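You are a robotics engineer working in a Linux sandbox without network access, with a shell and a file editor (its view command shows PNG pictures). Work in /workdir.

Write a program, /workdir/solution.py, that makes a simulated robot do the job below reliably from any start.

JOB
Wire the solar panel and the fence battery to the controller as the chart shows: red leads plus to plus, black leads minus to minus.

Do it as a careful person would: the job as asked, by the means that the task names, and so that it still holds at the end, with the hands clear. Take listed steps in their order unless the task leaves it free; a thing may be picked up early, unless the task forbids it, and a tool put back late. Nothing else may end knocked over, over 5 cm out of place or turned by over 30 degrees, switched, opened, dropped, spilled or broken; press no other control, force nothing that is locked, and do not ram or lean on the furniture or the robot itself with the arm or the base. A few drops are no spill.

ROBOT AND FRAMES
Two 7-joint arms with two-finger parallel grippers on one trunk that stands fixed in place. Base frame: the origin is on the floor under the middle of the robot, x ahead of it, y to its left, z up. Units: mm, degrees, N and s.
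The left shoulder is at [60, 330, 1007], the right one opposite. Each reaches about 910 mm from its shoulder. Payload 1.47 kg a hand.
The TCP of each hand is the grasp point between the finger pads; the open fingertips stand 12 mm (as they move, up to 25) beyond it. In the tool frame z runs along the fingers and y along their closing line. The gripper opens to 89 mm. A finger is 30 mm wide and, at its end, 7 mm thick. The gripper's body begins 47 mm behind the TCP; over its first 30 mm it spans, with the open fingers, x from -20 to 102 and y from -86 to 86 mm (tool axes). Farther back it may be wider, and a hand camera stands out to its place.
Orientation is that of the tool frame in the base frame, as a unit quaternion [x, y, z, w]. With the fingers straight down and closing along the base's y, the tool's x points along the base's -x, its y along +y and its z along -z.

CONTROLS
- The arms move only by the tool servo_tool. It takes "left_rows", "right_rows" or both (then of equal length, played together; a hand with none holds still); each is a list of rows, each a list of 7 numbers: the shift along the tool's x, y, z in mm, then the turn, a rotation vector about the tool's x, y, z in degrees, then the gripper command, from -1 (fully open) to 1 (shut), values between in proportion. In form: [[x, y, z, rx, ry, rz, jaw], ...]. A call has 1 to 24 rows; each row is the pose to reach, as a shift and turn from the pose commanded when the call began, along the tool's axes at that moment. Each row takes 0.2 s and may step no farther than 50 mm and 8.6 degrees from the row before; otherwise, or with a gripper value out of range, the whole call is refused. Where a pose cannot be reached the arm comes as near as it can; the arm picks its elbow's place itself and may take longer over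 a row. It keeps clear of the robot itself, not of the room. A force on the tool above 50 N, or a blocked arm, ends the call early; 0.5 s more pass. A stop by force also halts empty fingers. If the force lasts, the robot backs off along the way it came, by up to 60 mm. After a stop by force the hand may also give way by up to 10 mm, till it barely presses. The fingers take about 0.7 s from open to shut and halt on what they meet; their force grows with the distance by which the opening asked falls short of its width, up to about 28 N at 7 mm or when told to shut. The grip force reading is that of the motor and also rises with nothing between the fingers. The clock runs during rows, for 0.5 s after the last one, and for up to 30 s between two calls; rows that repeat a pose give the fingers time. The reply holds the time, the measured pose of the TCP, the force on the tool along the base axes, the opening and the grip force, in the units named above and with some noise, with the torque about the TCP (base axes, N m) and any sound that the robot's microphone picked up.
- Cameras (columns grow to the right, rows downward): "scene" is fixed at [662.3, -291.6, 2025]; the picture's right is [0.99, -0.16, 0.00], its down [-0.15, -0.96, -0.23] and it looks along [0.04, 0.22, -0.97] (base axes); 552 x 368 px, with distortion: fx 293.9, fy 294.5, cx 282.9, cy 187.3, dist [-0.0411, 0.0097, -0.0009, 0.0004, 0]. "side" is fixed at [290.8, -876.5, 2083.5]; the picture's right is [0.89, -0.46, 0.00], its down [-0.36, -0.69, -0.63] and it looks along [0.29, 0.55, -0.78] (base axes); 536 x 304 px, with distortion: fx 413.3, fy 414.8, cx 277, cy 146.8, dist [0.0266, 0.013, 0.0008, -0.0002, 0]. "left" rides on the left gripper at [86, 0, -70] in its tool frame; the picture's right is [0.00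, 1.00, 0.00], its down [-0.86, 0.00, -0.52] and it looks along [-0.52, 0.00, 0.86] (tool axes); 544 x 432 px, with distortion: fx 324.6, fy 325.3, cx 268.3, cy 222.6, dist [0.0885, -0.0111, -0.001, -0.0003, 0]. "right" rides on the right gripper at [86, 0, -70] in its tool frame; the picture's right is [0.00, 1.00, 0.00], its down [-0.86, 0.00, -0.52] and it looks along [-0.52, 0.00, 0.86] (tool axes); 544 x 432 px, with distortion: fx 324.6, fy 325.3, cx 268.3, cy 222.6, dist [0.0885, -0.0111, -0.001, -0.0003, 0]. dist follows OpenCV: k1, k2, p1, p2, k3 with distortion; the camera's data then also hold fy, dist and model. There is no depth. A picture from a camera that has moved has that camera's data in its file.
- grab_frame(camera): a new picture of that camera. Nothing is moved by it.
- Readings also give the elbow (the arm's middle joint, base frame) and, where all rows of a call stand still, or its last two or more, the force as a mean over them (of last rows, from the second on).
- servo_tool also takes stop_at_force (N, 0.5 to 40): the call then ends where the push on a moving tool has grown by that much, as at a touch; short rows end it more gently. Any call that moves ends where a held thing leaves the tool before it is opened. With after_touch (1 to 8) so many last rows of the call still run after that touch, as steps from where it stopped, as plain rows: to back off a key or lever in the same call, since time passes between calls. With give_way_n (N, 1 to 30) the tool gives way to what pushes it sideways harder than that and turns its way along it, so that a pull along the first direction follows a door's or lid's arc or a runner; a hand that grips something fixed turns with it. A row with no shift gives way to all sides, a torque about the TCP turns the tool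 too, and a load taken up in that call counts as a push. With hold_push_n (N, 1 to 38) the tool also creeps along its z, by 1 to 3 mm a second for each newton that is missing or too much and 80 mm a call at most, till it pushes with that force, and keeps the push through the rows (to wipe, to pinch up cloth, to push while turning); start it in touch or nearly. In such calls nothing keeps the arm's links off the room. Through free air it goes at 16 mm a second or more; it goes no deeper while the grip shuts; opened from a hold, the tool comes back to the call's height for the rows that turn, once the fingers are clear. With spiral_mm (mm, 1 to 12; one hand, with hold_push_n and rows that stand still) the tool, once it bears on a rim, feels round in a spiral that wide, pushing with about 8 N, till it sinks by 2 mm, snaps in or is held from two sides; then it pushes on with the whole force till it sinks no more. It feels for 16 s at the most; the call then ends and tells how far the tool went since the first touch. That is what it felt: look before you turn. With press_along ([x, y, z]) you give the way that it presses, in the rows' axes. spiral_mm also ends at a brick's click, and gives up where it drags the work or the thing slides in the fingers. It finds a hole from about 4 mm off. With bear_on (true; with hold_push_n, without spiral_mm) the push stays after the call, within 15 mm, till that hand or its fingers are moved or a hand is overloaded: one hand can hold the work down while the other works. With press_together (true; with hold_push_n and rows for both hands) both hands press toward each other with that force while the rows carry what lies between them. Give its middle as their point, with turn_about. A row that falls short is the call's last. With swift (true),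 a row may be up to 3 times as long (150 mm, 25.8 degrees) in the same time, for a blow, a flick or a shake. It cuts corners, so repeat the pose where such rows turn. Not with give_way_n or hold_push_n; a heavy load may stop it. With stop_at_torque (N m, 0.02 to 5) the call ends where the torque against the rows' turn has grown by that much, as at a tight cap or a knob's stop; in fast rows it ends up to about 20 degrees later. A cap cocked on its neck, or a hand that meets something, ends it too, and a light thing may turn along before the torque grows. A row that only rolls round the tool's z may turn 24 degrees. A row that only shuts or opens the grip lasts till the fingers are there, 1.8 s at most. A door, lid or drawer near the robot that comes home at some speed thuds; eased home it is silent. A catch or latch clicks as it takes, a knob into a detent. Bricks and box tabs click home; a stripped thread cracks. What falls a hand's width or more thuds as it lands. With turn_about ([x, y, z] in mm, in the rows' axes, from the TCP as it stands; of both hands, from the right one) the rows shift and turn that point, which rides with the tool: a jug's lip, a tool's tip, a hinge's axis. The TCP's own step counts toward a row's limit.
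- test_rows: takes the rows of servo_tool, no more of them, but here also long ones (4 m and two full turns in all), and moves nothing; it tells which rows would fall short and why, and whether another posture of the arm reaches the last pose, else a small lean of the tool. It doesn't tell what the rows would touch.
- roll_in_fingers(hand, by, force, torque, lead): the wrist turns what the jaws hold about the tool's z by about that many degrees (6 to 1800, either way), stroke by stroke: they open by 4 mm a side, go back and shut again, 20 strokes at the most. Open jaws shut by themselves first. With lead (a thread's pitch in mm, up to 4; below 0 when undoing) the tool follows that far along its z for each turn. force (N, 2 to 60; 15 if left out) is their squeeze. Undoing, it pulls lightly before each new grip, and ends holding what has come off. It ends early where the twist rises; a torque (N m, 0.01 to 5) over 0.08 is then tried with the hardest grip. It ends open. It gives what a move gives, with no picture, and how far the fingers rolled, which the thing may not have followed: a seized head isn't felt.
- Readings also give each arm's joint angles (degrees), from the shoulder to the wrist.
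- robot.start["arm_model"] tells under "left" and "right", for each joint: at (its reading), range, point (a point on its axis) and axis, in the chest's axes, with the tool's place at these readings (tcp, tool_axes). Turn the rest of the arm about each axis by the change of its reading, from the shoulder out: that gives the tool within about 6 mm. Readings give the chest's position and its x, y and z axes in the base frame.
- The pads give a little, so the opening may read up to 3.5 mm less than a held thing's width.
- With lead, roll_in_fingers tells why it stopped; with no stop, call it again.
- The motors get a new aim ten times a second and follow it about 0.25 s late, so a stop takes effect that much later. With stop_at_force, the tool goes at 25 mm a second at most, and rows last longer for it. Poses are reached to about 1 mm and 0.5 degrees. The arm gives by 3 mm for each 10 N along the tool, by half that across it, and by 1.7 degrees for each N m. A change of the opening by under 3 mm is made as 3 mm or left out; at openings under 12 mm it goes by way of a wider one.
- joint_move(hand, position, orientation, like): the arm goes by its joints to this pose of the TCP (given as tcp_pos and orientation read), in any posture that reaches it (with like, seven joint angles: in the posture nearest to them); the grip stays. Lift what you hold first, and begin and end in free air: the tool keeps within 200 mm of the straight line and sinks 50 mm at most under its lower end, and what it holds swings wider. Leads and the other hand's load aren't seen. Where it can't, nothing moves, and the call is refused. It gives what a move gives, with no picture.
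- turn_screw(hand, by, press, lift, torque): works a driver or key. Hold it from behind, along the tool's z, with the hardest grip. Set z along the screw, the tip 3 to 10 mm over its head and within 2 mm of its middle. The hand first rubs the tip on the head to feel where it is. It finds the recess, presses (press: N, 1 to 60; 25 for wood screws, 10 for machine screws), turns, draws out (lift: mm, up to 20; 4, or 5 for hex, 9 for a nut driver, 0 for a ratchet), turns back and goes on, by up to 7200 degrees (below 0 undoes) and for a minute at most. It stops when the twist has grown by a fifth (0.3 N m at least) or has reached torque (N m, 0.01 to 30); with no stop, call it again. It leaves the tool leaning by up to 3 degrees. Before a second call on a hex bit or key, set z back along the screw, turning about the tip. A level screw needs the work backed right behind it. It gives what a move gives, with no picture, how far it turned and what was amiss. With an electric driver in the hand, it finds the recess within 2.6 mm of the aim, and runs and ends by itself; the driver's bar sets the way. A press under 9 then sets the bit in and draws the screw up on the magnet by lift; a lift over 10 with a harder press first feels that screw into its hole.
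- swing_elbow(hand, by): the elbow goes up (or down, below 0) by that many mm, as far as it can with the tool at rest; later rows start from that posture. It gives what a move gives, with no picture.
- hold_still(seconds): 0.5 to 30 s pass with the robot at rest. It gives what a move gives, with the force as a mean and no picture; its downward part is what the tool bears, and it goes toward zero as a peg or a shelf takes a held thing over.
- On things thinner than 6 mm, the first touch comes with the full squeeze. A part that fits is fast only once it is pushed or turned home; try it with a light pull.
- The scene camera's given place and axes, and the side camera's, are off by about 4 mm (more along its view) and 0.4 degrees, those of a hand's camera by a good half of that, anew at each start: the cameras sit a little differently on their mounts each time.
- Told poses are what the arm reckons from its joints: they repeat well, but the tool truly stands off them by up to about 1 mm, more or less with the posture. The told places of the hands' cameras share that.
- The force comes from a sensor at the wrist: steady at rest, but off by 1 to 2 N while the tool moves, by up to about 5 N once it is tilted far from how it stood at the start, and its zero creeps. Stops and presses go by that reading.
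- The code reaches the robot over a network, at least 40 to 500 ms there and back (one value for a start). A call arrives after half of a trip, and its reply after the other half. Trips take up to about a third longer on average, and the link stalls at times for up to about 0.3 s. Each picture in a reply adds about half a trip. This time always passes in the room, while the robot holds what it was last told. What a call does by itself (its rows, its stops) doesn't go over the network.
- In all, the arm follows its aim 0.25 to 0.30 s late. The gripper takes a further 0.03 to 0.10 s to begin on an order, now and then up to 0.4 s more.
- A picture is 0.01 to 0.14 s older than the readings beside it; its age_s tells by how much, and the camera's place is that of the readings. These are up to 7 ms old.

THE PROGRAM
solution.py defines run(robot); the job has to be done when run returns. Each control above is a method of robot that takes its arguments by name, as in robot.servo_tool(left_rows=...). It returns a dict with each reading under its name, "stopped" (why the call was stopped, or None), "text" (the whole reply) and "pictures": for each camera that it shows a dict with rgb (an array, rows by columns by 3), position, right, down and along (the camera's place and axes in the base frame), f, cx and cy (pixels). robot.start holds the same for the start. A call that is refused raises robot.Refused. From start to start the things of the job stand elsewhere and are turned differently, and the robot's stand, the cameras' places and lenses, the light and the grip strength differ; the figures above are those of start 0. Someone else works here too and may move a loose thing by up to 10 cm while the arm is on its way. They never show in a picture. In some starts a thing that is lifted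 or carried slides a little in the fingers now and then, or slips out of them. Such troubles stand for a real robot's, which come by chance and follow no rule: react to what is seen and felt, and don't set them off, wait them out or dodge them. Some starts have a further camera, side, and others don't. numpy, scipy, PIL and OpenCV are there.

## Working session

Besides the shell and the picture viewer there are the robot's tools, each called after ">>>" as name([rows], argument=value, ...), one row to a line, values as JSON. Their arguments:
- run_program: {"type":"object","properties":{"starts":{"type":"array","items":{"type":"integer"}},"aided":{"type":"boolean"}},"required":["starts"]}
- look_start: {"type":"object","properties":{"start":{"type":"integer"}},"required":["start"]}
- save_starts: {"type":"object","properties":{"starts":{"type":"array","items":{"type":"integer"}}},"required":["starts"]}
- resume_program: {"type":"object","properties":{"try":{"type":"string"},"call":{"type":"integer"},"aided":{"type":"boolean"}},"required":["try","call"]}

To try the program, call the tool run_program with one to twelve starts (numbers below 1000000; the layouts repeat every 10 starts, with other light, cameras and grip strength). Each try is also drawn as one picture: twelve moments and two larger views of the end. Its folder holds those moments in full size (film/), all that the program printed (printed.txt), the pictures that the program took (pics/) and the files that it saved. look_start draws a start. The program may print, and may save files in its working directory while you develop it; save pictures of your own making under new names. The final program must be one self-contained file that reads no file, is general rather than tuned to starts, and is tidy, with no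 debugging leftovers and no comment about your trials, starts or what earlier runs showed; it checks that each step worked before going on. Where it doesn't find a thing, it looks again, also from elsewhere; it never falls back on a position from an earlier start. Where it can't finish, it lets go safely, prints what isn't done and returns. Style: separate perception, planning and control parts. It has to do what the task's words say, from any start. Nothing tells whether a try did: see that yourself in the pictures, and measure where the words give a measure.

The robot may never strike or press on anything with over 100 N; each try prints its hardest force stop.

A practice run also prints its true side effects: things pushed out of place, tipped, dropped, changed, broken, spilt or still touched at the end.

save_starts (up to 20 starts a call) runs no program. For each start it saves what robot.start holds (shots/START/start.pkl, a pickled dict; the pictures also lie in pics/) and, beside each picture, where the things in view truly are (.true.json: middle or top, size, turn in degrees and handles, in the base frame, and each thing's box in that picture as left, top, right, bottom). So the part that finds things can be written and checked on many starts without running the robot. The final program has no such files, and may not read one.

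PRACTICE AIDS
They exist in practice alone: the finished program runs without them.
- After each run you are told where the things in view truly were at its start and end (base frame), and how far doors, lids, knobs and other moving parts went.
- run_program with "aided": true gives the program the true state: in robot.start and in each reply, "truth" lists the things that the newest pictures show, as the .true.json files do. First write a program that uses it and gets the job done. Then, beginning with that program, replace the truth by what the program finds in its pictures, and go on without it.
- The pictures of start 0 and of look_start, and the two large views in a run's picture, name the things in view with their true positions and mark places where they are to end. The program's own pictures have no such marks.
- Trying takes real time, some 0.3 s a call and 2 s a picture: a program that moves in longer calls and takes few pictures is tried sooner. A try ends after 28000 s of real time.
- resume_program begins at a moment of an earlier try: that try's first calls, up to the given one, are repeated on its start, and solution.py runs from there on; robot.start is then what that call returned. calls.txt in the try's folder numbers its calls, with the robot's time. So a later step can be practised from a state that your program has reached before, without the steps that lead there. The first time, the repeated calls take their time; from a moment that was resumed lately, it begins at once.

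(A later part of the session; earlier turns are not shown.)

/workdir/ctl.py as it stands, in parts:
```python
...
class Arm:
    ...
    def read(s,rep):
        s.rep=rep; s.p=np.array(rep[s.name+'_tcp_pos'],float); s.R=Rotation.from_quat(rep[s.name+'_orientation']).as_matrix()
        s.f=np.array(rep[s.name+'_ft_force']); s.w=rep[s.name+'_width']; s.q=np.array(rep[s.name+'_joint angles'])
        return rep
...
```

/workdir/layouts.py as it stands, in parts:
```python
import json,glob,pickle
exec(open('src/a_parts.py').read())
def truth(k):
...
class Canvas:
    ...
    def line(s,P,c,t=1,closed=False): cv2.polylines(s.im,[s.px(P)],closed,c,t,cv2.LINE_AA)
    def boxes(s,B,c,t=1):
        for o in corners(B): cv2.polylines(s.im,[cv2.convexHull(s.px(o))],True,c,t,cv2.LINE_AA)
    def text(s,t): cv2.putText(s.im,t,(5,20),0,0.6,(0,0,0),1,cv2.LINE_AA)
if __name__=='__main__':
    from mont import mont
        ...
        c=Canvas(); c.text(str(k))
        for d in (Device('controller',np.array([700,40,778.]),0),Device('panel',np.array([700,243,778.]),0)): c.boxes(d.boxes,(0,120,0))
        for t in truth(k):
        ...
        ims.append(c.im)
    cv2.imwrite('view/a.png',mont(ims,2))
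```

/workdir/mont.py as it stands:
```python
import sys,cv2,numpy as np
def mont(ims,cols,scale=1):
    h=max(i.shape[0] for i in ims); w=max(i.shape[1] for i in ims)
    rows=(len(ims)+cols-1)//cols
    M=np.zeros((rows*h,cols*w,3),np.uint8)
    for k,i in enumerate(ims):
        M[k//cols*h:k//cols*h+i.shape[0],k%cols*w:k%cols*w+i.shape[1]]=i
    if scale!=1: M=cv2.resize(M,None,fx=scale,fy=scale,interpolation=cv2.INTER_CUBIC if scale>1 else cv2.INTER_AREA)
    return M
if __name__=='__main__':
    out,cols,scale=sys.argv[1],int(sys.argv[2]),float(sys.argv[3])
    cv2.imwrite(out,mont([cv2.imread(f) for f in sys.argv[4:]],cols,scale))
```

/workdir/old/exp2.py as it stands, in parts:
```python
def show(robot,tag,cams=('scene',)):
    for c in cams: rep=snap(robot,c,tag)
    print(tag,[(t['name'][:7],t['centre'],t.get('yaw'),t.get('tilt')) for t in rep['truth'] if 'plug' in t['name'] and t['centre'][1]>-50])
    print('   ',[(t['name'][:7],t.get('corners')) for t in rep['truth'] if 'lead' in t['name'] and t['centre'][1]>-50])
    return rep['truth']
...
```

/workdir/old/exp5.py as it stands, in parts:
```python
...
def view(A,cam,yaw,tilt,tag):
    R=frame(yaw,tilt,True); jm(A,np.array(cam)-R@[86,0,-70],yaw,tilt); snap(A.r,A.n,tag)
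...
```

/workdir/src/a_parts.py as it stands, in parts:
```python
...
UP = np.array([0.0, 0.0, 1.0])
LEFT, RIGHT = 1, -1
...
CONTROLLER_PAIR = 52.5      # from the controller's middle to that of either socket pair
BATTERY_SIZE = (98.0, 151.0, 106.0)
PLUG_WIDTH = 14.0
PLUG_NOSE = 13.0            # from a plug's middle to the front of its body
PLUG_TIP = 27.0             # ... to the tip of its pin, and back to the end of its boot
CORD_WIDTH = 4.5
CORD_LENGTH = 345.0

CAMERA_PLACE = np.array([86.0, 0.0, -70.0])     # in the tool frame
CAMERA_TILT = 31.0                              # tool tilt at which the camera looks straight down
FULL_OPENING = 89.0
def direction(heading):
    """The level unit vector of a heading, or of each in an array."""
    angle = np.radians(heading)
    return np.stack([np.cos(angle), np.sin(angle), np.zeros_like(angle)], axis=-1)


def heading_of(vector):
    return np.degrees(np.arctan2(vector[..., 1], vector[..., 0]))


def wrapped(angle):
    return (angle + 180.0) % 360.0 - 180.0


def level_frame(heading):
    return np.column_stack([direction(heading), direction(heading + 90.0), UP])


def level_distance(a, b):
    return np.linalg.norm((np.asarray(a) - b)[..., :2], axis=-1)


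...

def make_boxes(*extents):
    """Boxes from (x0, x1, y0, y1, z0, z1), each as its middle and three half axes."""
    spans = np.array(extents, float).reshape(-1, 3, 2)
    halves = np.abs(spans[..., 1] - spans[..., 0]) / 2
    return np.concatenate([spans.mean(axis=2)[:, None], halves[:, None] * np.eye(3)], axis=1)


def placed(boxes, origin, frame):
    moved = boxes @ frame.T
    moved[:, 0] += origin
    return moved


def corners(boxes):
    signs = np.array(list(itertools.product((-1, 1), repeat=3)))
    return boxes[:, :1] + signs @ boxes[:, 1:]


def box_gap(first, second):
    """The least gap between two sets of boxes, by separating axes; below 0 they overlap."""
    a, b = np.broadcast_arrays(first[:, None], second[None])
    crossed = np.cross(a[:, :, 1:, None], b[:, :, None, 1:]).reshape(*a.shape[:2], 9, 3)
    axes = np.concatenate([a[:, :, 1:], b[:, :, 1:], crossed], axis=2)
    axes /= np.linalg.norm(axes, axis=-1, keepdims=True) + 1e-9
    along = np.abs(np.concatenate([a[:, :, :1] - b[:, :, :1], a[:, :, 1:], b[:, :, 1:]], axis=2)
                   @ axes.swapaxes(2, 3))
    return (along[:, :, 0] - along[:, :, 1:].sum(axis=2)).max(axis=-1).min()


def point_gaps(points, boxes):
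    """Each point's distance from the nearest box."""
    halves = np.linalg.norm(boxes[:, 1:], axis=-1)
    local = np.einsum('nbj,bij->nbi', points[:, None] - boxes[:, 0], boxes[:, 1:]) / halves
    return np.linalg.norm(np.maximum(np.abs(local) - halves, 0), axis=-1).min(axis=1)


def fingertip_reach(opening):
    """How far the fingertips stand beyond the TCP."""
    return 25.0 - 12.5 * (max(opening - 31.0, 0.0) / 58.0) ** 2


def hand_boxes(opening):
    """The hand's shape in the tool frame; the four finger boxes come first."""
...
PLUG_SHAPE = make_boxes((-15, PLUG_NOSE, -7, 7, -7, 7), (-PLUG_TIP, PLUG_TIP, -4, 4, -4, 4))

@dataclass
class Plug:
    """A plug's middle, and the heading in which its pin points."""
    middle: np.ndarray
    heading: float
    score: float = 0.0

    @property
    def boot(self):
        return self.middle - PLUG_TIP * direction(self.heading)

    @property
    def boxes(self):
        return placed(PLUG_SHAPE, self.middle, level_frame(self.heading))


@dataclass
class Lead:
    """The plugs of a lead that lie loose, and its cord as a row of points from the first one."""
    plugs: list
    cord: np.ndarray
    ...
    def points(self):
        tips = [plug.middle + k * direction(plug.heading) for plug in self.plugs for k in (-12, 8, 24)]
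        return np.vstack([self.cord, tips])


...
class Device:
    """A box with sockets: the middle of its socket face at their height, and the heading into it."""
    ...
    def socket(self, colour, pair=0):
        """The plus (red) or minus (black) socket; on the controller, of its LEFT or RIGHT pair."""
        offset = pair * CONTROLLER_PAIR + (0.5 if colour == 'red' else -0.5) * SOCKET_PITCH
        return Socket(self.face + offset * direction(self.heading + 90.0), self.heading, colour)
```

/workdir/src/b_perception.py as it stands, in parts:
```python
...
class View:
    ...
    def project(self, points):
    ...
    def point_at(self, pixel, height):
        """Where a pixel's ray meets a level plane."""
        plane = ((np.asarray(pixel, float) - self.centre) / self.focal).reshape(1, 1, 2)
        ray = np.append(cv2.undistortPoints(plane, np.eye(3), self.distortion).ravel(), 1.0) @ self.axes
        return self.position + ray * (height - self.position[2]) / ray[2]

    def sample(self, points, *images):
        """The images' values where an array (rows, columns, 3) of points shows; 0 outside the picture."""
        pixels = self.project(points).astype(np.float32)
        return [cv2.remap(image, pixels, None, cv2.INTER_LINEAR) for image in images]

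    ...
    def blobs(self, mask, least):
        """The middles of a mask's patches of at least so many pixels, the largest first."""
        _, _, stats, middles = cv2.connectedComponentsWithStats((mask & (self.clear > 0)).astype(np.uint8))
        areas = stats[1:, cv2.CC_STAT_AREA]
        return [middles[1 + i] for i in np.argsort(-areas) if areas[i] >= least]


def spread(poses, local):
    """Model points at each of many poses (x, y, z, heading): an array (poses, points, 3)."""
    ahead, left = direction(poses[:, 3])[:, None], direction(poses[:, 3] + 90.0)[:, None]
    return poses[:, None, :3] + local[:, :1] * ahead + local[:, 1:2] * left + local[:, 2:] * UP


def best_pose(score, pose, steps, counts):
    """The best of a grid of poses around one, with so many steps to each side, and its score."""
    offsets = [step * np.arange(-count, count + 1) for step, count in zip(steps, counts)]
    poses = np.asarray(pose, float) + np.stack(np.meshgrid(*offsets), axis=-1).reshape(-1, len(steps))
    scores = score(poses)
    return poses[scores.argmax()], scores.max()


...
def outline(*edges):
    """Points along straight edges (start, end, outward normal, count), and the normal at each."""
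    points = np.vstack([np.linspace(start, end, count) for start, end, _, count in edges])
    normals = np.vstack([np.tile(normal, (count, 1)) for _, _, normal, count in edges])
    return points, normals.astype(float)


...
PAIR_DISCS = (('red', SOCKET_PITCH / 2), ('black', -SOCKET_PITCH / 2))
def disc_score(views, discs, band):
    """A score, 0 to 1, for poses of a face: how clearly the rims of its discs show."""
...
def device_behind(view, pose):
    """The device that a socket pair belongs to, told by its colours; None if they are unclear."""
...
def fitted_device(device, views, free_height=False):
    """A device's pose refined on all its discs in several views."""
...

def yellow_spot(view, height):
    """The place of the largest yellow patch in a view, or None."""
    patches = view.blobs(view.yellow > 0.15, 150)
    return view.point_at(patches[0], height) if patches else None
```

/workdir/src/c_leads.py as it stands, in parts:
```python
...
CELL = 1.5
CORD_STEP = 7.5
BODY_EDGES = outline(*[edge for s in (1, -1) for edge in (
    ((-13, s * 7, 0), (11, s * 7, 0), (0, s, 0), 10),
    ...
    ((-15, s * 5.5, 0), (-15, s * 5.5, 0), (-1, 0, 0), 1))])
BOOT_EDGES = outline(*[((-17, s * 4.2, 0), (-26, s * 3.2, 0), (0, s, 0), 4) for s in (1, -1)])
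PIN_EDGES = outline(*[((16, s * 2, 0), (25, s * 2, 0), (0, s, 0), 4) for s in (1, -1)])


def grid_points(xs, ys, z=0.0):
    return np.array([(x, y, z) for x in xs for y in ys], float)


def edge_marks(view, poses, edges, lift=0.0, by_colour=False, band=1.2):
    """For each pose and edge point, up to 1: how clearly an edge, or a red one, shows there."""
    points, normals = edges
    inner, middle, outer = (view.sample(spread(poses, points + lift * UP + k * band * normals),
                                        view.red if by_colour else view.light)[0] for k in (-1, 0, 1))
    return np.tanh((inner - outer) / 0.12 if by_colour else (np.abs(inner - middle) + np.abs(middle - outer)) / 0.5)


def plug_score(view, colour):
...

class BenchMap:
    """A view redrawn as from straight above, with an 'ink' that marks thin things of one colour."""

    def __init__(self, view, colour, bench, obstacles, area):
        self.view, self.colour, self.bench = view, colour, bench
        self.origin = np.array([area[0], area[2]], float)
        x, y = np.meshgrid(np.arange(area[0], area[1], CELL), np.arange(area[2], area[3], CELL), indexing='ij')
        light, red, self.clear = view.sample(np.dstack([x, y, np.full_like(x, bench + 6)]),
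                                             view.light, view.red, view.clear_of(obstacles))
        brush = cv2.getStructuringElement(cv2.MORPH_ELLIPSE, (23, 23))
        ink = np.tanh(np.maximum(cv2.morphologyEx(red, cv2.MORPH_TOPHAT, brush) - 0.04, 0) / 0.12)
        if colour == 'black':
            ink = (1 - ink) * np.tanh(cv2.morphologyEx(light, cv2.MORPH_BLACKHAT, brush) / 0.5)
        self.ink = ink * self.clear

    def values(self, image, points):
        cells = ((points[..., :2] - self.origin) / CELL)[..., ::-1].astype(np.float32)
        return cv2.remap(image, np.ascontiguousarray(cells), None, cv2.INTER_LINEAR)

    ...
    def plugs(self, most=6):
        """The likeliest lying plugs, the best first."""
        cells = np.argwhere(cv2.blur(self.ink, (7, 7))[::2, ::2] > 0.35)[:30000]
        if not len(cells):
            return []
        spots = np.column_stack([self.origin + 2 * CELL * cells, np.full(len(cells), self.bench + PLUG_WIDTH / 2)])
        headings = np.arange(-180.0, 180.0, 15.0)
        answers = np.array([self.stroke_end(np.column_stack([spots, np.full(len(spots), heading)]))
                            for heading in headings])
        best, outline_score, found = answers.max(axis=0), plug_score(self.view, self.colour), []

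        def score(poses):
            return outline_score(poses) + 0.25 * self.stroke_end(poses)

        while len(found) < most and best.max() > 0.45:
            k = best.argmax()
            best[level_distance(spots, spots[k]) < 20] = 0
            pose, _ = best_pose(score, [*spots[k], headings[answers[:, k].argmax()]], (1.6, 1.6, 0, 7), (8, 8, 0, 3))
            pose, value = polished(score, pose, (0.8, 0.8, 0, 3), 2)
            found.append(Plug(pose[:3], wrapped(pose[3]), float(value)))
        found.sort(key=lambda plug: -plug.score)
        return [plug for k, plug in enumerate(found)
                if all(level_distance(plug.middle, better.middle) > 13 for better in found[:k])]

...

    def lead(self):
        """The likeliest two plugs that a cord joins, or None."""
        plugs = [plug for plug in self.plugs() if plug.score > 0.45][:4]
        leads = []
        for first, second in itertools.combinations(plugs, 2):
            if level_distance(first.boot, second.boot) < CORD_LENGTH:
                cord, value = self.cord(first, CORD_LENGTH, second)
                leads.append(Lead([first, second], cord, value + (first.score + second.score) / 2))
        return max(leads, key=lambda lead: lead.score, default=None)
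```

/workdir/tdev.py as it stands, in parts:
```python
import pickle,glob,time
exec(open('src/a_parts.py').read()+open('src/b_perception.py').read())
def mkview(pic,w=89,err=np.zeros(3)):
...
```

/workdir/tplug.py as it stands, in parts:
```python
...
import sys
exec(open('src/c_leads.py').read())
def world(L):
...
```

```bash
cd /workdir; python - <<'E'
import re
p='src/a_parts.py'; s=open(p).read()
s=s.replace('''def box_gap(first, second):
    """The least gap between two sets of boxes, by separating axes; below 0 they overlap."""''','''def box_gaps(first, second):
    """For each of the first boxes its least gap to the second ones, by separating axes; below 0 they overlap."""''')
s=s.replace("sum(axis=2)).max(axis=-1).min()\n","sum(axis=2)).max(axis=-1).min(axis=1)\n")
s=s.replace('''    """Each point's distance from the nearest box."""''','''    """The distance of each point (rows) from each box (columns)."""''')
s=s.replace("0), axis=-1).min(axis=1)\n\n\ndef fingertip","0), axis=-1)\n\n\ndef fingertip")
s=s.replace('''        return np.vstack([self.cord, tips])''','''        return np.vstack([self.cord, *tips])''')
s=s.replace('''CORD_LENGTH = 345.0
''','''CORD_LENGTH = 345.0
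CORD_STEP = 7.5             # between the points that describe a cord
''')
s=s.replace('''def make_boxes(''','''def grid_points(xs, ys, z=0.0):
    return np.array([(x, y, z) for x in xs for y in ys], float)


def tool_frame(heading, tilt):
    """The tool's axes with its camera side toward a heading and the fingers tilted that way from straight down."""
    ahead, angle = direction(heading), np.radians(tilt)
    x, z = ahead * np.cos(angle) + UP * np.sin(angle), ahead * np.sin(angle) - UP * np.cos(angle)
    return np.column_stack([x, np.cross(z, x), z])


def make_boxes(''')
s=s.replace('''@dataclass
class Plug:''','''@dataclass
class HandPose:
    """A place of the TCP, with the heading and tilt of tool_frame."""
    tcp: np.ndarray
    heading: float
    tilt: float

    @property
    def frame(self):
        return tool_frame(self.heading, self.tilt)

    def shifted(self, shift):
        return HandPose(self.tcp + shift, self.heading, self.tilt)

    def at_height(self, height):
        return HandPose(at_height(self.tcp, height), self.heading, self.tilt)


@dataclass
class Plug:''')
open(p,'w').write(s)

p='src/b_perception.py'; s=open(p).read()
s=s.replace('''def yellow_spot(view, height):
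    """The place of the largest yellow patch in a view, or None."""
    patches = view.blobs(view.yellow > 0.15, 150)
    return view.point_at(patches[0], height) if patches else None

''','''def tracked_device(view, device):
    """A panel or battery found again near where it stood, also with plugs in its sockets; None if it is not there."""
    coarse, fine = disc_score([view], PAIR_DISCS, 3.5), disc_score([view], PAIR_DISCS, 1.5)
    for count in (4, 48):
        pose, _ = max((best_pose(coarse, [*device.face, device.heading + turn], (2.5, 2.5, 0, 0), (count, count, 0, 0))
                       for turn in np.arange(-30.0, 31.0, 10.0)), key=lambda result: result[1])
        found = fitted_device(Device(device.kind, pose[:3], pose[3]), [view])
        pose = np.array([*found.face, found.heading])
        if fine(pose[None])[0] > 0.45 and getattr(device_behind(view, pose), 'kind', None) == device.kind:
            return found
    return None

''')
open(p,'w').write(s)

p='src/c_leads.py'; s=open(p).read()
s=s.replace("CORD_STEP = 7.5\n","")
s=s.replace('''def grid_points(xs, ys, z=0.0):
    return np.array([(x, y, z) for x in xs for y in ys], float)


''','')
s=s.replace('''class BenchMap:
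    """A view redrawn as from straight above, with an 'ink' that marks thin things of one colour."""

    def __init__(self, view, colour, bench, obstacles, area):
        self.view, self.colour, self.bench = view, colour, bench
''','''def colour_marks(view, colour, points, normals, band):
    """For an array (poses, points, 3) on an outline, -1 to 1: how clearly a plug's colour ends there."""
    cue = view.red / 0.12 if colour == 'red' else view.light / -0.4
    inner, outer = (view.sample(points + k * band * normals, cue)[0] for k in (-1, 1))
    return np.tanh(inner - outer)


def held_plug_offset(view, colour, middle, frame):
    """How far a held plug sits ahead and to the left of its supposed middle; None if its nose does not show."""
    points, normals = NOSE_EDGES

    def score(offsets):
        marks = colour_marks(view, colour, middle + (points + offsets[:, None]) @ frame.T, normals @ frame.T, 1.2)
        return marks.mean(axis=1)

    offset, value = best_pose(score, np.zeros(3), (0.5, 0.5, 0), (26, 5, 0))
    return offset if value > 0.3 else None


def plug_is_seated(view, socket):
    """Whether a plug of the socket's colour stands in it."""
    points, normals = SEATED_EDGES
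    plug, frame = socket.seated_plug, level_frame(socket.heading)

    def score(offsets):
        return colour_marks(view, socket.colour, plug.middle + (points + offsets[:, None]) @ frame.T,
                            normals @ frame.T, 2.0).mean(axis=1)

    return best_pose(score, np.zeros(3), (1, 0.7, 0), (5, 6, 0))[1] > 0.45


class BenchMap:
    """A view redrawn as from straight above, with an 'ink' that marks thin things of one colour."""

    def __init__(self, view, colour, bench, obstacles, seated, area):
        self.view, self.colour, self.bench = view, colour, bench
        self.seated = [self.apparent(plug) for plug in seated]
''')
s=s.replace('''    def values(self, image, points):''','''    def apparent(self, plug):
        """Where a plug above the bench shows on the map."""
        middle = self.view.point_at(self.view.project(plug.middle), self.bench + PLUG_WIDTH / 2)
        return Plug(middle, plug.heading)

    def values(self, image, points):''')
s=s.replace('''self.colour), []

        def score(poses):
            return outline''','''self.colour), []
        for plug in self.seated:
            best[level_distance(spots, plug.middle) < 25] = 0

        def score(poses):
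            return outline''')
s=s[:s.index("    def lead(self):")]+'''    def lead(self, anchor=None):
        """The likeliest lead, or None: two loose plugs that a cord joins, or one joined to a seated anchor plug."""
        plugs = [plug for plug in self.plugs() if plug.score > 0.45][:4]
        leads = []
        for loose in itertools.combinations(plugs, 2 if anchor is None else 1):
            goal = loose[1] if anchor is None else self.apparent(anchor)
            if level_distance(loose[0].boot, goal.boot) < CORD_LENGTH:
                cord, value = self.cord(loose[0], CORD_LENGTH, goal)
                leads.append(Lead(list(loose), cord, value + np.mean([plug.score for plug in loose])))
        return max(leads, key=lambda lead: lead.score, default=None)

    def partial_lead(self, anchor=None):
        """The likeliest lead whose one end does not show, or None: a cord from a loose plug or from the anchor."""
        if anchor is not None:
            cord, value = self.cord(self.apparent(anchor), CORD_LENGTH)
            return Lead([], cord[::-1], value)
        leads = []
        for plug in [plug for plug in self.plugs() if plug.score > 0.55][:3]:
            cord, value = self.cord(plug, CORD_LENGTH)
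            leads.append(Lead([plug], cord, value + plug.score - 0.7))
        return max(leads, key=lambda lead: lead.score, default=None)

'''
s=s.replace('''for s in (1, -1)])


def edge_marks''','''for s in (1, -1)])
NOSE_EDGES = outline(*[edge for s in (1, -1) for edge in (
    ((PLUG_NOSE, s * 2.5, 5.5), (PLUG_NOSE, s * 5, 5.5), (1, 0, 0), 6),
    ((PLUG_NOSE - 2, s * 7, 5.5), (PLUG_NOSE - 4, s * 7, 5.5), (0, s, 0), 2))])
SEATED_EDGES = outline(*[edge for s in (1, -1) for edge in (
    ((-13, s * 7, 3), (2, s * 7, 3), (0, s, 0), 6),
    ((-19, s * 4, 0), (-26, s * 3.2, 0), (0, s, 0), 3))])


def edge_marks''')
open(p,'w').write(s)
E
cat > src/d_planning.py <<'E'

# ============================================================================
# Planning
# ============================================================================

SHOULDER = np.array([60.0, 330.0, 1007.0])
TRAVEL_HEIGHT = 150.0       # of the TCP over the bench: the fingertips pass over the battery
TOW_HEIGHT = 75.0           # ... while a lead trails from the hand
STAND_OFF = 28.0            # from the pin's tip to the socket while the camera checks both
WORK_STRIP = 165.0          # the depth of bench in front of the controller that the plans count on


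@dataclass
class Grasp:
    """Where the hand takes a plug or a cord, and its opening on the way there."""
    pose: HandPose
    opening: float


def azimuth(point, side):
    return float(heading_of(point - SHOULDER * (1, side, 1)))


def in_reach(pose, side):
    """Whether the arm gets to a pose with some stretch and wrist roll to spare."""
    along = pose.frame[:, 2]
    to_shoulder = SHOULDER * (1, side, 1) - (pose.tcp - 247 * along)
    axial = to_shoulder @ along
    radial = np.linalg.norm(to_shoulder - axial * along) - 76
    return np.hypot(axial, radial) <= 628 and abs(pose.heading - azimuth(pose.tcp, side)) <= 135


def waypoints(poses, step, turn):
    """The poses after the first, with others between them so that no step is longer or turns more than given."""
    way = []
    for start, end in zip(poses, poses[1:]):
        shift, heading, tilt = end.tcp - start.tcp, end.heading - start.heading, end.tilt - start.tilt
        count = int(np.ceil(max(np.linalg.norm(shift) / step, np.hypot(heading, tilt) / turn, 0.5)))
        way += [HandPose(start.tcp + k * shift, start.heading + k * heading, start.tilt + k * tilt)
                for k in np.arange(1, count + 1) / count]
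    return way


def clearance(poses, shape, obstacles):
    """The least gap between the obstacles and a shape, given in the tool frame, at any of the poses."""
    return box_gaps(np.vstack([placed(shape, pose.tcp, pose.frame) for pose in poses]), obstacles).min()


def route(poses, shape, obstacles, lowest):
    """A way from the first pose to the last: up, level over those between, and down; no higher than it must be."""
    for height in max(lowest, poses[0].tcp[2], poses[-1].tcp[2]) + np.arange(0.0, 200.0, 25.0):
        level = [pose.at_height(height) for pose in poses]
        if clearance(waypoints(level, 20, 15), shape, obstacles) > 10:
            break
    return [*level, poses[-1]]


# ---- Views -----------------------------------------------------------------

def camera_pose(position, heading, tilt):
    return HandPose(np.asarray(position, float) - tool_frame(heading, tilt) @ CAMERA_PLACE, heading, tilt)


def view_pose(target, side, obstacles, headings, tilts, distances):
    """The first of these poses that is in reach and clear and has the camera aimed at a target; else None."""
    for distance, tilt, heading in itertools.product(distances, tilts, headings):
        position = target - distance * tool_frame(heading, tilt - CAMERA_TILT)[:, 2]
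        pose = camera_pose(position, heading, tilt)
        in_sight = point_gaps(np.linspace(target, position, 30)[3:], obstacles).min() > 5
        if in_sight and in_reach(pose, side) and clearance([pose], hand_boxes(FULL_OPENING), obstacles) > 12:
            return pose
    return None


# ---- Grasps ----------------------------------------------------------------

def pad_pose(corner, heading, tilt):
    """The pose that puts the shut pads' lowest corner, the one away from the camera, at a point."""
    return HandPose(corner - tool_frame(heading, tilt) @ (-15, 0, fingertip_reach(0)), heading, tilt)


def grip_pose(plug, tilt):
    """The pose that holds a plug by its sides, with the fingers ending short of its nose."""
    behind = 30 * np.cos(np.radians(tilt)) - 7
    return pad_pose(plug.middle - behind * direction(plug.heading) - 5.5 * UP, plug.heading, tilt)


def held_shape(tilt):
    """The shape of a hand with a plug in it, in the tool frame."""
    pose = grip_pose(Plug(np.zeros(3), 0.0), tilt)
    return np.vstack([hand_boxes(PLUG_WIDTH), placed(PLUG_SHAPE, -pose.tcp @ pose.frame, pose.frame.T)])


def grasp_fits(grasp, side, obstacles, plugs):
    """Whether a grasp is in reach, with the hand clear of the obstacles and the fingers clear of other plugs."""
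    shape = hand_boxes(grasp.opening)
    return (in_reach(grasp.pose, side) and clearance([grasp.pose], shape, obstacles) > 6
            and all(clearance([grasp.pose], shape[:4], plug.boxes) > 1 for plug in plugs))


def plug_grasp(plug, side, obstacles, other_plugs):
    """A grasp in which a lying plug can be put into a socket, or None."""
    grasps = (Grasp(grip_pose(plug, tilt), opening) for opening in (36, 24) for tilt in (20, 30, 42, 10))
    return next((grasp for grasp in grasps if grasp_fits(grasp, side, obstacles, other_plugs)), None)


def cord_grasp(cord, best_index, side, obstacles, plugs, bench, bench_front):
    """A grasp on a cord as near to one of its points as can be, and the index of its point; else None, None."""
    indices = [k for k in range(3, len(cord) - 3) if cord[k][0] > bench_front]
    for k in sorted(indices, key=lambda k: abs(k - best_index)):
        tangent = float(heading_of(cord[k + 1] - cord[k - 1]))
        headings = sorted(wrapped(tangent + np.array([0.0, 180.0])), key=abs)
        for skew, tilt, heading in itertools.product((0, 25, -25), (20, 5, 35), headings):
            corner = at_height(cord[k] - 4 * direction(heading + skew), bench + 1.5)
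            grasp = Grasp(pad_pose(corner, heading + skew, tilt), 26)
            if grasp_fits(grasp, side, obstacles, plugs):
                return grasp, k
    return None, None


# ---- Carrying leads --------------------------------------------------------

def socket_view_pose(socket):
    """The pose from which the camera sees both the held plug and the socket before it."""
    middle = socket.mouth - (STAND_OFF + PLUG_TIP) * direction(socket.heading) + 12 * UP
    return grip_pose(Plug(middle, socket.heading), 42)


def tow_poses(start, socket, side, device):
    """The poses on the way to a socket that draw a trailing lead round the outer corner of a device."""
    goal = socket_view_pose(socket)
    outline_points = corners(device.boxes).reshape(-1, 3)
    front, outer = outline_points[:, 0].min(), (side * outline_points[:, 1]).max()
    lane = min(goal.tcp[0], front - 55)
    lean = -side * 35.0
    via = []
    if start.tcp[0] > front - 30:
        wide = side * max(side * start.tcp[1] - 30, outer + 60)
        if side * (wide - start.tcp[1]) > 0:
            via.append(HandPose(np.array([start.tcp[0], wide, 0]), start.heading, start.tilt))
        via.append(HandPose(np.array([lane, wide, 0]), lean, start.tilt))
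    elif side * (start.tcp[1] - goal.tcp[1]) > 130:
        via.append(HandPose(np.array([lane, start.tcp[1] - side * 50, 0]), lean, start.tilt))
    if via:
        via.append(HandPose(np.array([lane, goal.tcp[1], 0]), lean, start.tilt))
    return [start, *via, goal]


def laying_place(home, hang, obstacles, strangers, bench_front, tether=None):
    """A clear place near home for the tips of a hanging lead, which will lie from there toward the robot.

    A tether is the point to which the lead is fixed, with the length of cord from there to the hand.
    """
    tips = home + grid_points(np.arange(-60.0, 141.0, 20.0), np.arange(-240.0, 241.0, 15.0))
    strips = np.vstack([make_boxes((x - hang, x, y - 35, y + 35, z, z + 60)) for x, y, z in tips])
    cost = 0.05 * level_distance(tips, home) + 3 * np.maximum(50 - box_gaps(strips, obstacles), 0)
    cost += 0.5 * np.maximum(bench_front - (tips[:, 0] - 0.9 * hang), 0)
    if len(strangers):
        cost += 1.5 * np.maximum(25 - point_gaps(strangers, strips).min(axis=0), 0)
    if tether is not None:
        cost += 3 * np.maximum(np.linalg.norm(tips + hang * UP - tether[0], axis=1) - (tether[1] - 30), 0)
    return tips[cost.argmin()]


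def laying_poses(tip, hang, heading, tilt):
    """The poses that set a hanging lead down tips first and lay it toward the robot."""
    return [pad_pose(tip + np.array([-back * hang, 0, up * hang + 10]), heading, tilt)
            for back, up in ((0, 1), (0.15, 0.85), (0.55, 0.55), (0.9, 0))]


# ---- Pushing the battery ---------------------------------------------------

PUSHES = np.array([(turn, bend, length) for turn in (0.0, 90.0, -90.0, 180.0)
                   for bend in (0.0, 0.15, -0.15, 0.3, -0.3, 0.45, -0.45) for length in np.arange(10.0, 221.0, 10.0)])


def battery_state(battery):
    """The battery's middle and heading as (x, y, z, heading)."""
    return np.array([*(battery.face + BATTERY_SIZE[0] / 2 * direction(battery.heading)), battery.heading])


def battery_boxes(states):
    return np.vstack([Device('battery', state[:3] - BATTERY_SIZE[0] / 2 * direction(state[3]), state[3]).boxes
                      for state in states])


def pushed(states, pushes):
    """The states after pushes, each a heading from the battery's own, a bend in degrees a mm and a length."""
    turn, bend, length = np.moveaxis(pushes, -1, 0)
    swing = bend * length
    middles = states[..., :3] + (length * np.sinc(swing / 360))[..., None] * direction(states[..., 3] + turn + swing / 2)
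    return np.concatenate([middles, (states[..., 3] + swing)[..., None]], axis=-1)


def misplacement(states, controller, margin=0.0):
    """How far each state is from standing in line with the controller, clear of its sockets and in a cord's reach."""
    depth, width, _ = BATTERY_SIZE
    local = np.vstack([grid_points((-depth / 2, depth / 2), (-width / 2, width / 2)), (-depth / 2, 0, 0)])
    points = (spread(states, local) - controller.face) @ level_frame(controller.heading)
    face = points[:, 4]
    excesses = (-45 - points[:, :4, 0].min(axis=1), face[:, 0] - 60, points[:, :4, 1].max(axis=1) + 115,
                np.hypot(face[:, 0], face[:, 1] + CONTROLLER_PAIR) - 240,
                np.abs(wrapped(states[:, 3] - controller.heading)) - 28)
    return sum(np.maximum(excess + margin, 0) for excess in excesses)


@dataclass
class Push:
    """A push on the battery with both fingertips, from a state (see pushed)."""
    start: np.ndarray
    turn: float
    bend: float
    length: float

    @property
    def states(self):
        lengths = np.linspace(0, self.length, int(self.length / 15) + 2)
        return pushed(self.start, np.array([(self.turn, self.bend, length) for length in lengths]))

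    @property
    def opening(self):
        return 64.0 if abs(self.turn) == 90 else 80.0

    @property
    def hand_poses(self):
        """The poses of the hand from a little before the touch to the end."""
        to_side, tilt = BATTERY_SIZE[1 if abs(self.turn) == 90 else 0] / 2, 30.0
        poses = []
        for state in self.states:
            heading = wrapped(self.start[3] + self.turn) + state[3] - self.start[3]
            touch = state[:3] - to_side * direction(heading) - 3 * UP
            poses.append(HandPose(touch - tool_frame(heading, tilt) @ (15, 0, fingertip_reach(self.opening)),
                                  heading, tilt))
        return [poses[0].shifted(-12 * direction(poses[0].heading)), *poses]

    def works(self, fixed):
        """Whether the right hand can make it, with neither the hand nor the battery meeting a fixed thing."""
        gaps = box_gaps(battery_boxes(self.states), fixed)
        if gaps[1:].min() < min(6, gaps[0] + 0.5):
            return False
        poses = self.hand_poses
        return all(in_reach(pose, RIGHT) for pose in poses) and clearance(poses, hand_boxes(self.opening), fixed) > 6


def battery_pushes(battery, controller, fixed):
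    """One or two pushes that best bring the battery in line with the controller; none if it is, or none helps."""
    start = battery_state(battery)
    if misplacement(start[None], controller)[0] == 0:
        return []
    firsts = np.array([push for push in PUSHES if Push(start, *push).works(fixed)]).reshape(-1, 3)
    seconds = np.vstack([np.zeros(3), PUSHES])
    halfway = pushed(start, firsts)
    ends = pushed(halfway[:, None], seconds)
    costs = misplacement(ends.reshape(-1, 4), controller, 12).reshape(ends.shape[:2])
    costs += 0.03 * (firsts[:, 2:] + seconds[:, 2]) + 6 * (seconds[:, 2] > 0)
    limit = misplacement(start[None], controller, 12)[0]
    for i, j in zip(*np.unravel_index(np.argsort(costs, axis=None)[:3000], costs.shape)):
        if costs[i, j] >= limit:
            break
        if j == 0:
            return [Push(start, *firsts[i])]
        if Push(halfway[i], *seconds[j]).works(fixed):
            return [Push(start, *firsts[i]), Push(halfway[i], *seconds[j])]
    return []

E
cat > tpush.py <<'E'
import time
exec(open('layouts.py').read().split("if __name__")[0])
for f in 'b_perception c_leads d_planning'.split(): exec(open('src/%s.py'%f).read())
from mont import mont
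C=Device('controller',np.array([700,40,778.]),0);P=Device('panel',np.array([700,243,778.]),0); fixed=np.vstack([C.boxes,P.boxes])
B=[(653,-105,-68),(749,-187,-101),(624,-88,-70),(705,-190,-121),(618,-66,-54),(647,-150,-116),(774,-178,-91),(775,-166,-90),(699,-171,-117),(771,-162,-90),(600,-20,-120),(620,-250,-60),(840,-200,-100),(760,-290,-125),(590,-100,-130)]
ims=[]
for k,(x,y,yaw) in enumerate(B):
    h=yaw+90; b=Device('battery',np.array([x,y,778.])-47.5*direction(h),h); t0=time.time(); ps=battery_pushes(b,C,fixed)
    print(k,misplacement(battery_state(b)[None],C).round(),[(p.turn,p.bend,p.length) for p in ps] and [(int(p.turn),float(p.bend),int(p.length)) for p in ps],ps and misplacement(ps[-1].states[-1:],C,12).round(),'%.1fs'%(time.time()-t0))
    c=Canvas(); c.boxes(fixed,(0,120,0)); c.boxes(b.boxes,(0,150,200),2)
    for p in ps: c.boxes(battery_boxes(p.states[-1:]),(255,0,0)); c.line([q.tcp for q in p.hand_poses],(0,0,255),2)
    im=c.im[40:320,280:650].copy(); cv2.putText(im,str(k),(5,20),0,0.6,(0,0,0)); ims.append(im)
cv2.imwrite('view/a.png',mont(ims,5,0.8))
E
python tpush.py
```

```text
0 [133.] [(-90, 0.3, 150), (0, -0.45, 30)] [38.] 1.0s
1 [0.] [] [] 0.0s
2 [177.] [(-90, 0.15, 150), (0, -0.45, 60)] [0.] 0.9s
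3 [33.] [(0, 0.45, 40)] [0.] 0.7s
4 [228.] [(-90, 0.15, 150), (-90, 0.3, 30)] [52.] 2.4s
5 [97.] [(0, 0.15, 90)] [0.] 0.6s
6 [0.] [] [] 0.0s
7 [0.] [] [] 0.0s
8 [33.] [(0, 0.3, 40)] [0.] 0.6s
9 [0.] [] [] 0.0s
10 [280.] [] [] 2.6s
11 [164.] [(0, -0.3, 100)] [0.] 1.3s
12 [33.] [] [] 2.6s
13 [18.] [(90, 0.45, 50)] [0.] 1.0s
14 [225.] [(0, -0.15, 50), (0, 0.45, 110)] [0.] 0.9s
```

View /workdir/view/a.png

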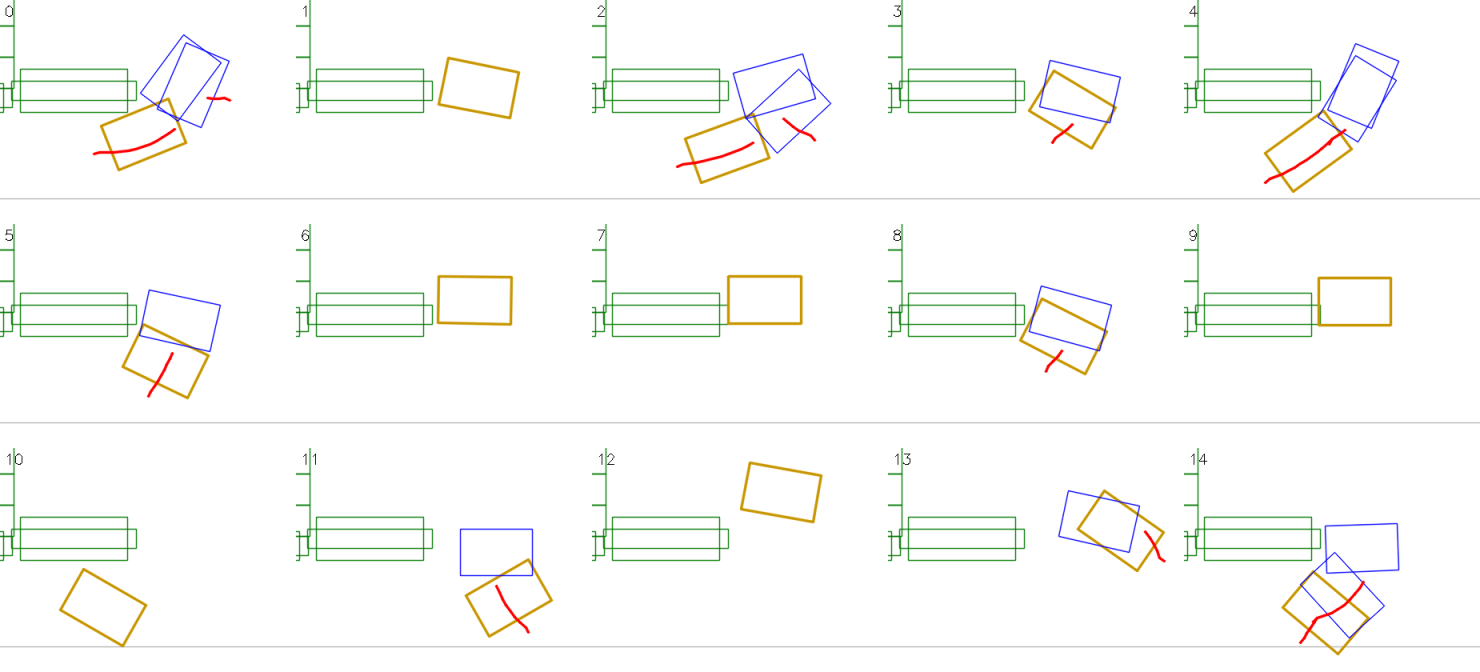

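```bash
cd /workdir; python - <<'E'
p='src/d_planning.py'; s=open(p).read()
s=s[:s.index('# ---- Pushing the battery')]+'''# ---- Pushing the battery ---------------------------------------------------

PUSH_LENGTHS = np.arange(0.0, 221.0, 10.0)
PUSH_ARCS = list(itertools.product((0.0, 90.0, -90.0, 180.0), (0.0, 0.15, -0.15, 0.3, -0.3, 0.45, -0.45)))


def battery_state(battery):
    """The battery's middle and heading as (x, y, z, heading)."""
    return np.array([*(battery.face + BATTERY_SIZE[0] / 2 * direction(battery.heading)), battery.heading])


def battery_boxes(states):
    return np.vstack([Device('battery', state[:3] - BATTERY_SIZE[0] / 2 * direction(state[3]), state[3]).boxes
                      for state in states])


def pushed(states, turn, bend, length):
    """The states after pushes; each has a heading from the battery's own and a bend in degrees for each mm."""
    swing = bend * length
    chord = (length * np.sinc(swing / 360))[..., None] * direction(states[..., 3] + turn + swing / 2)
    return np.concatenate([states[..., :3] + chord, (states[..., 3] + swing)[..., None]], axis=-1)


def misplacement(states, controller, margin=0.0):
    """How far each state is from standing in line with the controller, clear of its sockets and in a cord's reach."""
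    depth, width, _ = BATTERY_SIZE
    local = np.vstack([grid_points((-depth / 2, depth / 2), (-width / 2, width / 2)), (-depth / 2, 0, 0)])
    points = (spread(states, local) - controller.face) @ level_frame(controller.heading)
    face = points[:, 4]
    excesses = (-45 - points[:, :4, 0].min(axis=1), face[:, 0] - 60, points[:, :4, 1].max(axis=1) + 115,
                np.hypot(face[:, 0], face[:, 1] + CONTROLLER_PAIR) - 240,
                np.abs(wrapped(states[:, 3] - controller.heading)) - 28)
    return sum(np.maximum(excess + margin, 0) for excess in excesses)


@dataclass
class Push:
    """A push on the battery with both fingertips of the right hand (see pushed)."""
    start: np.ndarray
    turn: float
    bend: float
    length: float

    @property
    def states(self):
        return pushed(self.start, self.turn, self.bend, PUSH_LENGTHS[PUSH_LENGTHS <= self.length])

    @property
    def on_end(self):
        return abs(self.turn) == 90

    @property
    def opening(self):
        return 64.0 if self.on_end else 80.0

    def hand_pose(self, state, short=0.0):
        """The hand's pose for a state: low on a broad side, which tips more easily, and higher on an end."""
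        to_side, rise = (BATTERY_SIZE[1] / 2, 22.0) if self.on_end else (BATTERY_SIZE[0] / 2, -3.0)
        heading, tilt = wrapped(self.start[3] + self.turn) + state[3] - self.start[3], 30.0
        touch = state[:3] - (to_side + short) * direction(heading) + rise * UP
        return HandPose(touch - tool_frame(heading, tilt) @ (15, 0, fingertip_reach(self.opening)), heading, tilt)

    def free_length(self, fixed, bench_front):
        """How far it goes with the hand in reach, the battery on the bench and neither meeting a fixed thing."""
        states, shape = self.states, hand_boxes(self.opening)
        gaps = box_gaps(battery_boxes(states), fixed)
        for k, state in enumerate(states):
            pose = self.hand_pose(state, 0 if k else 12)
            if (gaps[k] < min(5, gaps[0] - 0.5) or state[0] < min(bench_front + 55, self.start[0])
                    or not in_reach(pose, RIGHT) or clearance([pose], shape, fixed) < 6):
                return PUSH_LENGTHS[max(k - 1, 0)]
        return self.length


def battery_pushes(battery, controller, fixed, bench_front):
    """One or two pushes that best bring the battery in line with the controller; none if it is, or none helps."""
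    start = battery_state(battery)
    if misplacement(start[None], controller)[0] == 0:
        return []

    def free_length(state, arc):
        return Push(state, *arc, PUSH_LENGTHS[-1]).free_length(fixed, bench_front)

    firsts = np.array([(*arc, length) for arc in PUSH_ARCS
                       for length in np.arange(10.0, free_length(start, arc) + 1, 10.0)]).reshape(-1, 3)
    seconds = np.array([(*arc, length) for arc in PUSH_ARCS for length in PUSH_LENGTHS])
    halfway = pushed(start, *firsts.T)
    ends = pushed(halfway[:, None], *seconds.T)
    costs = misplacement(ends.reshape(-1, 4), controller, 12).reshape(ends.shape[:2])
    costs += 0.03 * (firsts[:, 2:] + seconds[:, 2]) + 6 * (seconds[:, 2] > 0)
    limit, free = misplacement(start[None], controller, 12)[0], {}
    for i, j in zip(*np.unravel_index(np.argsort(costs, axis=None), costs.shape)):
        if costs[i, j] >= limit:
            break
        arc, length = tuple(seconds[j, :2]), seconds[j, 2]
        if length == 0:
            return [Push(start, *firsts[i])]
        if (i, arc) not in free:
            free[i, arc] = free_length(halfway[i], arc)
        if length <= free[i, arc]:
            return [Push(start, *firsts[i]), Push(halfway[i], *arc, length)]
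    return []

'''
open(p,'w').write(s)
s=open('tpush.py').read().replace("b,C,fixed)","b,C,fixed,535)").replace("[q.tcp for q in p.hand_poses]","[p.hand_pose(q).tcp for q in p.states]")
open('tpush.py','w').write(s)
E
python tpush.py
```

```text
0 [133.] [(-90, 0.3, 150), (0, -0.45, 30)] [38.] 0.3s
1 [0.] [] [] 0.0s
2 [177.] [(-90, 0.15, 140), (0, -0.45, 60)] [0.] 0.1s
3 [33.] [(0, 0.45, 40)] [0.] 0.1s
4 [228.] [(-90, 0.15, 180)] [49.] 0.4s
5 [97.] [(0, 0.15, 90)] [0.] 0.1s
6 [0.] [] [] 0.0s
7 [0.] [] [] 0.0s
8 [33.] [(0, 0.45, 40)] [0.] 0.1s
9 [0.] [] [] 0.0s
10 [280.] [(90, 0.45, 40), (0, 0.45, 20)] [263.] 0.5s
11 [164.] [(0, -0.3, 100)] [0.] 0.2s
12 [33.] [] [] 0.3s
13 [18.] [(90, 0.45, 50)] [0.] 0.2s
14 [225.] [(0, 0.0, 50), (0, 0.3, 110)] [0.] 0.1s
```

View /workdir/view/a.png

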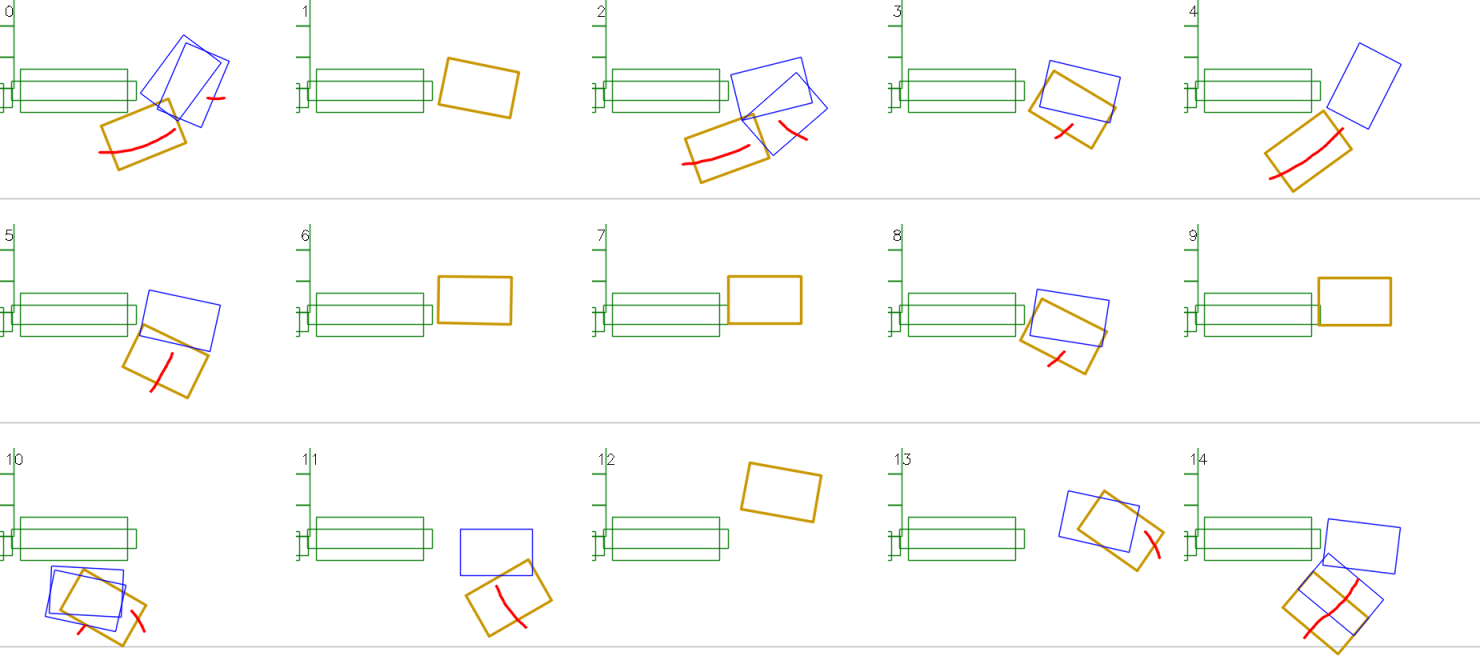

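```bash
cd /workdir; cat > t6.py <<'E'
exec(open('tpush.py').read().split("ims=[]")[0])
for k in (0,4,10):
    x,y,yaw=B[k]; h=yaw+90; b=Device('battery',np.array([x,y,778.])-47.5*direction(h),h); st=battery_state(b)
    for bend in (0,-.15,.15):
        p=Push(st,-90,bend,220); S=p.states[::2]
        print(k,bend,p.free_length(fixed,535),'bat',box_gaps(battery_boxes(S),fixed).round().astype(int),'hand',[int(clearance([p.hand_pose(s)],hand_boxes(64),fixed)) for s in S],''.join('ny'[int(in_reach(p.hand_pose(s),-1))] for s in S))
E
python t6.py
```

```text
0 0 30.0 bat [  6   6   6   6  19  22  37  56  74  93 112 130] hand [16, 9, 3, 0, -3, -8, -2, 8, 19, 19, 29, 45] yyyyyyyyyyyy
0 -0.15 10.0 bat [  6   4   2   6  15  30  52  75  97 118 140 160] hand [16, 3, -3, -9, -10, -3, 6, 19, 19, 27, 44, 60] yyyyyyyyyyyy
0 0.15 100.0 bat [  6   7   9  12  16  29  33  43  58  73  87 101] hand [16, 15, 14, 13, 10, 6, 3, 3, 14, 28, 43, 57] yyyyyyyyyyyy
4 0 140.0 bat [13 13 13 13 13 13 13 17 22 31 47 63] hand [73, 61, 49, 40, 32, 23, 15, 6, -1, -3, 3, 16] yyyyyyyyyyyy
4 -0.15 90.0 bat [ 13  15  16  16  14  11  14  21  36  58  80 102] hand [73, 55, 41, 29, 16, 3, -3, -10, -1, 6, 19, 19] yyyyyyyyyyyy
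4 0.15 190.0 bat [13 11  9  9  9 10 12 13 15 18 24 34] hand [73, 68, 62, 55, 47, 39, 32, 20, 13, 10, 4, 3] yyyyyyyyyyyy
10 0 0.0 bat [ 19  29  39  49  59  69  79  89  99 110 130 150] hand [-10, -9, -3, 0, 3, 11, 20, 30, 40, 49, 61, 71] nnnnnnnnnnnn
10 -0.15 0.0 bat [ 19  27  36  47  59  71  85 106 130 153 176 198] hand [-10, -10, -5, -3, 3, 8, 19, 19, 26, 42, 62, 81] nnnnnnnnnnnn
10 0.15 0.0 bat [ 19  30  41  52  61  70  78  85  91  96 101 109] hand [-10, -5, -2, 3, 11, 22, 32, 41, 50, 58, 65, 73] nnnnnnyyyyyy
```

```bash
cd /workdir; python - <<'E'
p='src/d_planning.py'; s=open(p).read()
s=s.replace("return 64.0 if self.on_end else 80.0","return 50.0 if self.on_end else 80.0")
s=s.replace('''        to_side, rise = (BATTERY_SIZE[1] / 2, 22.0) if self.on_end else (BATTERY_SIZE[0] / 2, -3.0)
        heading, tilt = wrapped(self.start[3] + self.turn) + state[3] - self.start[3], 30.0
''','''        to_side, rise, tilt = (BATTERY_SIZE[1] / 2, 28, 15) if self.on_end else (BATTERY_SIZE[0] / 2, 2, 28)
        heading = wrapped(self.start[3] + self.turn) + state[3] - self.start[3]
''')
open(p,'w').write(s)
E
python tpush.py
```

```text
0 [133.] [(-90, 0.0, 90), (0, -0.45, 40)] [0.] 0.1s
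1 [0.] [] [] 0.0s
2 [177.] [(-90, -0.3, 80), (0, 0.0, 90)] [0.] 0.2s
3 [33.] [(0, 0.45, 40)] [0.] 0.1s
4 [228.] [(-90, -0.15, 130), (0, -0.45, 50)] [0.] 0.1s
5 [97.] [(0, 0.15, 90)] [0.] 0.1s
6 [0.] [] [] 0.0s
7 [0.] [] [] 0.0s
8 [33.] [(0, 0.45, 40)] [0.] 0.1s
9 [0.] [] [] 0.0s
10 [280.] [(90, 0.45, 40), (0, 0.45, 20)] [263.] 0.6s
11 [164.] [(0, -0.3, 100)] [0.] 0.2s
12 [33.] [] [] 0.3s
13 [18.] [(90, 0.45, 50)] [0.] 0.1s
14 [225.] [(0, 0.0, 80), (0, 0.45, 80)] [0.] 0.1s
```

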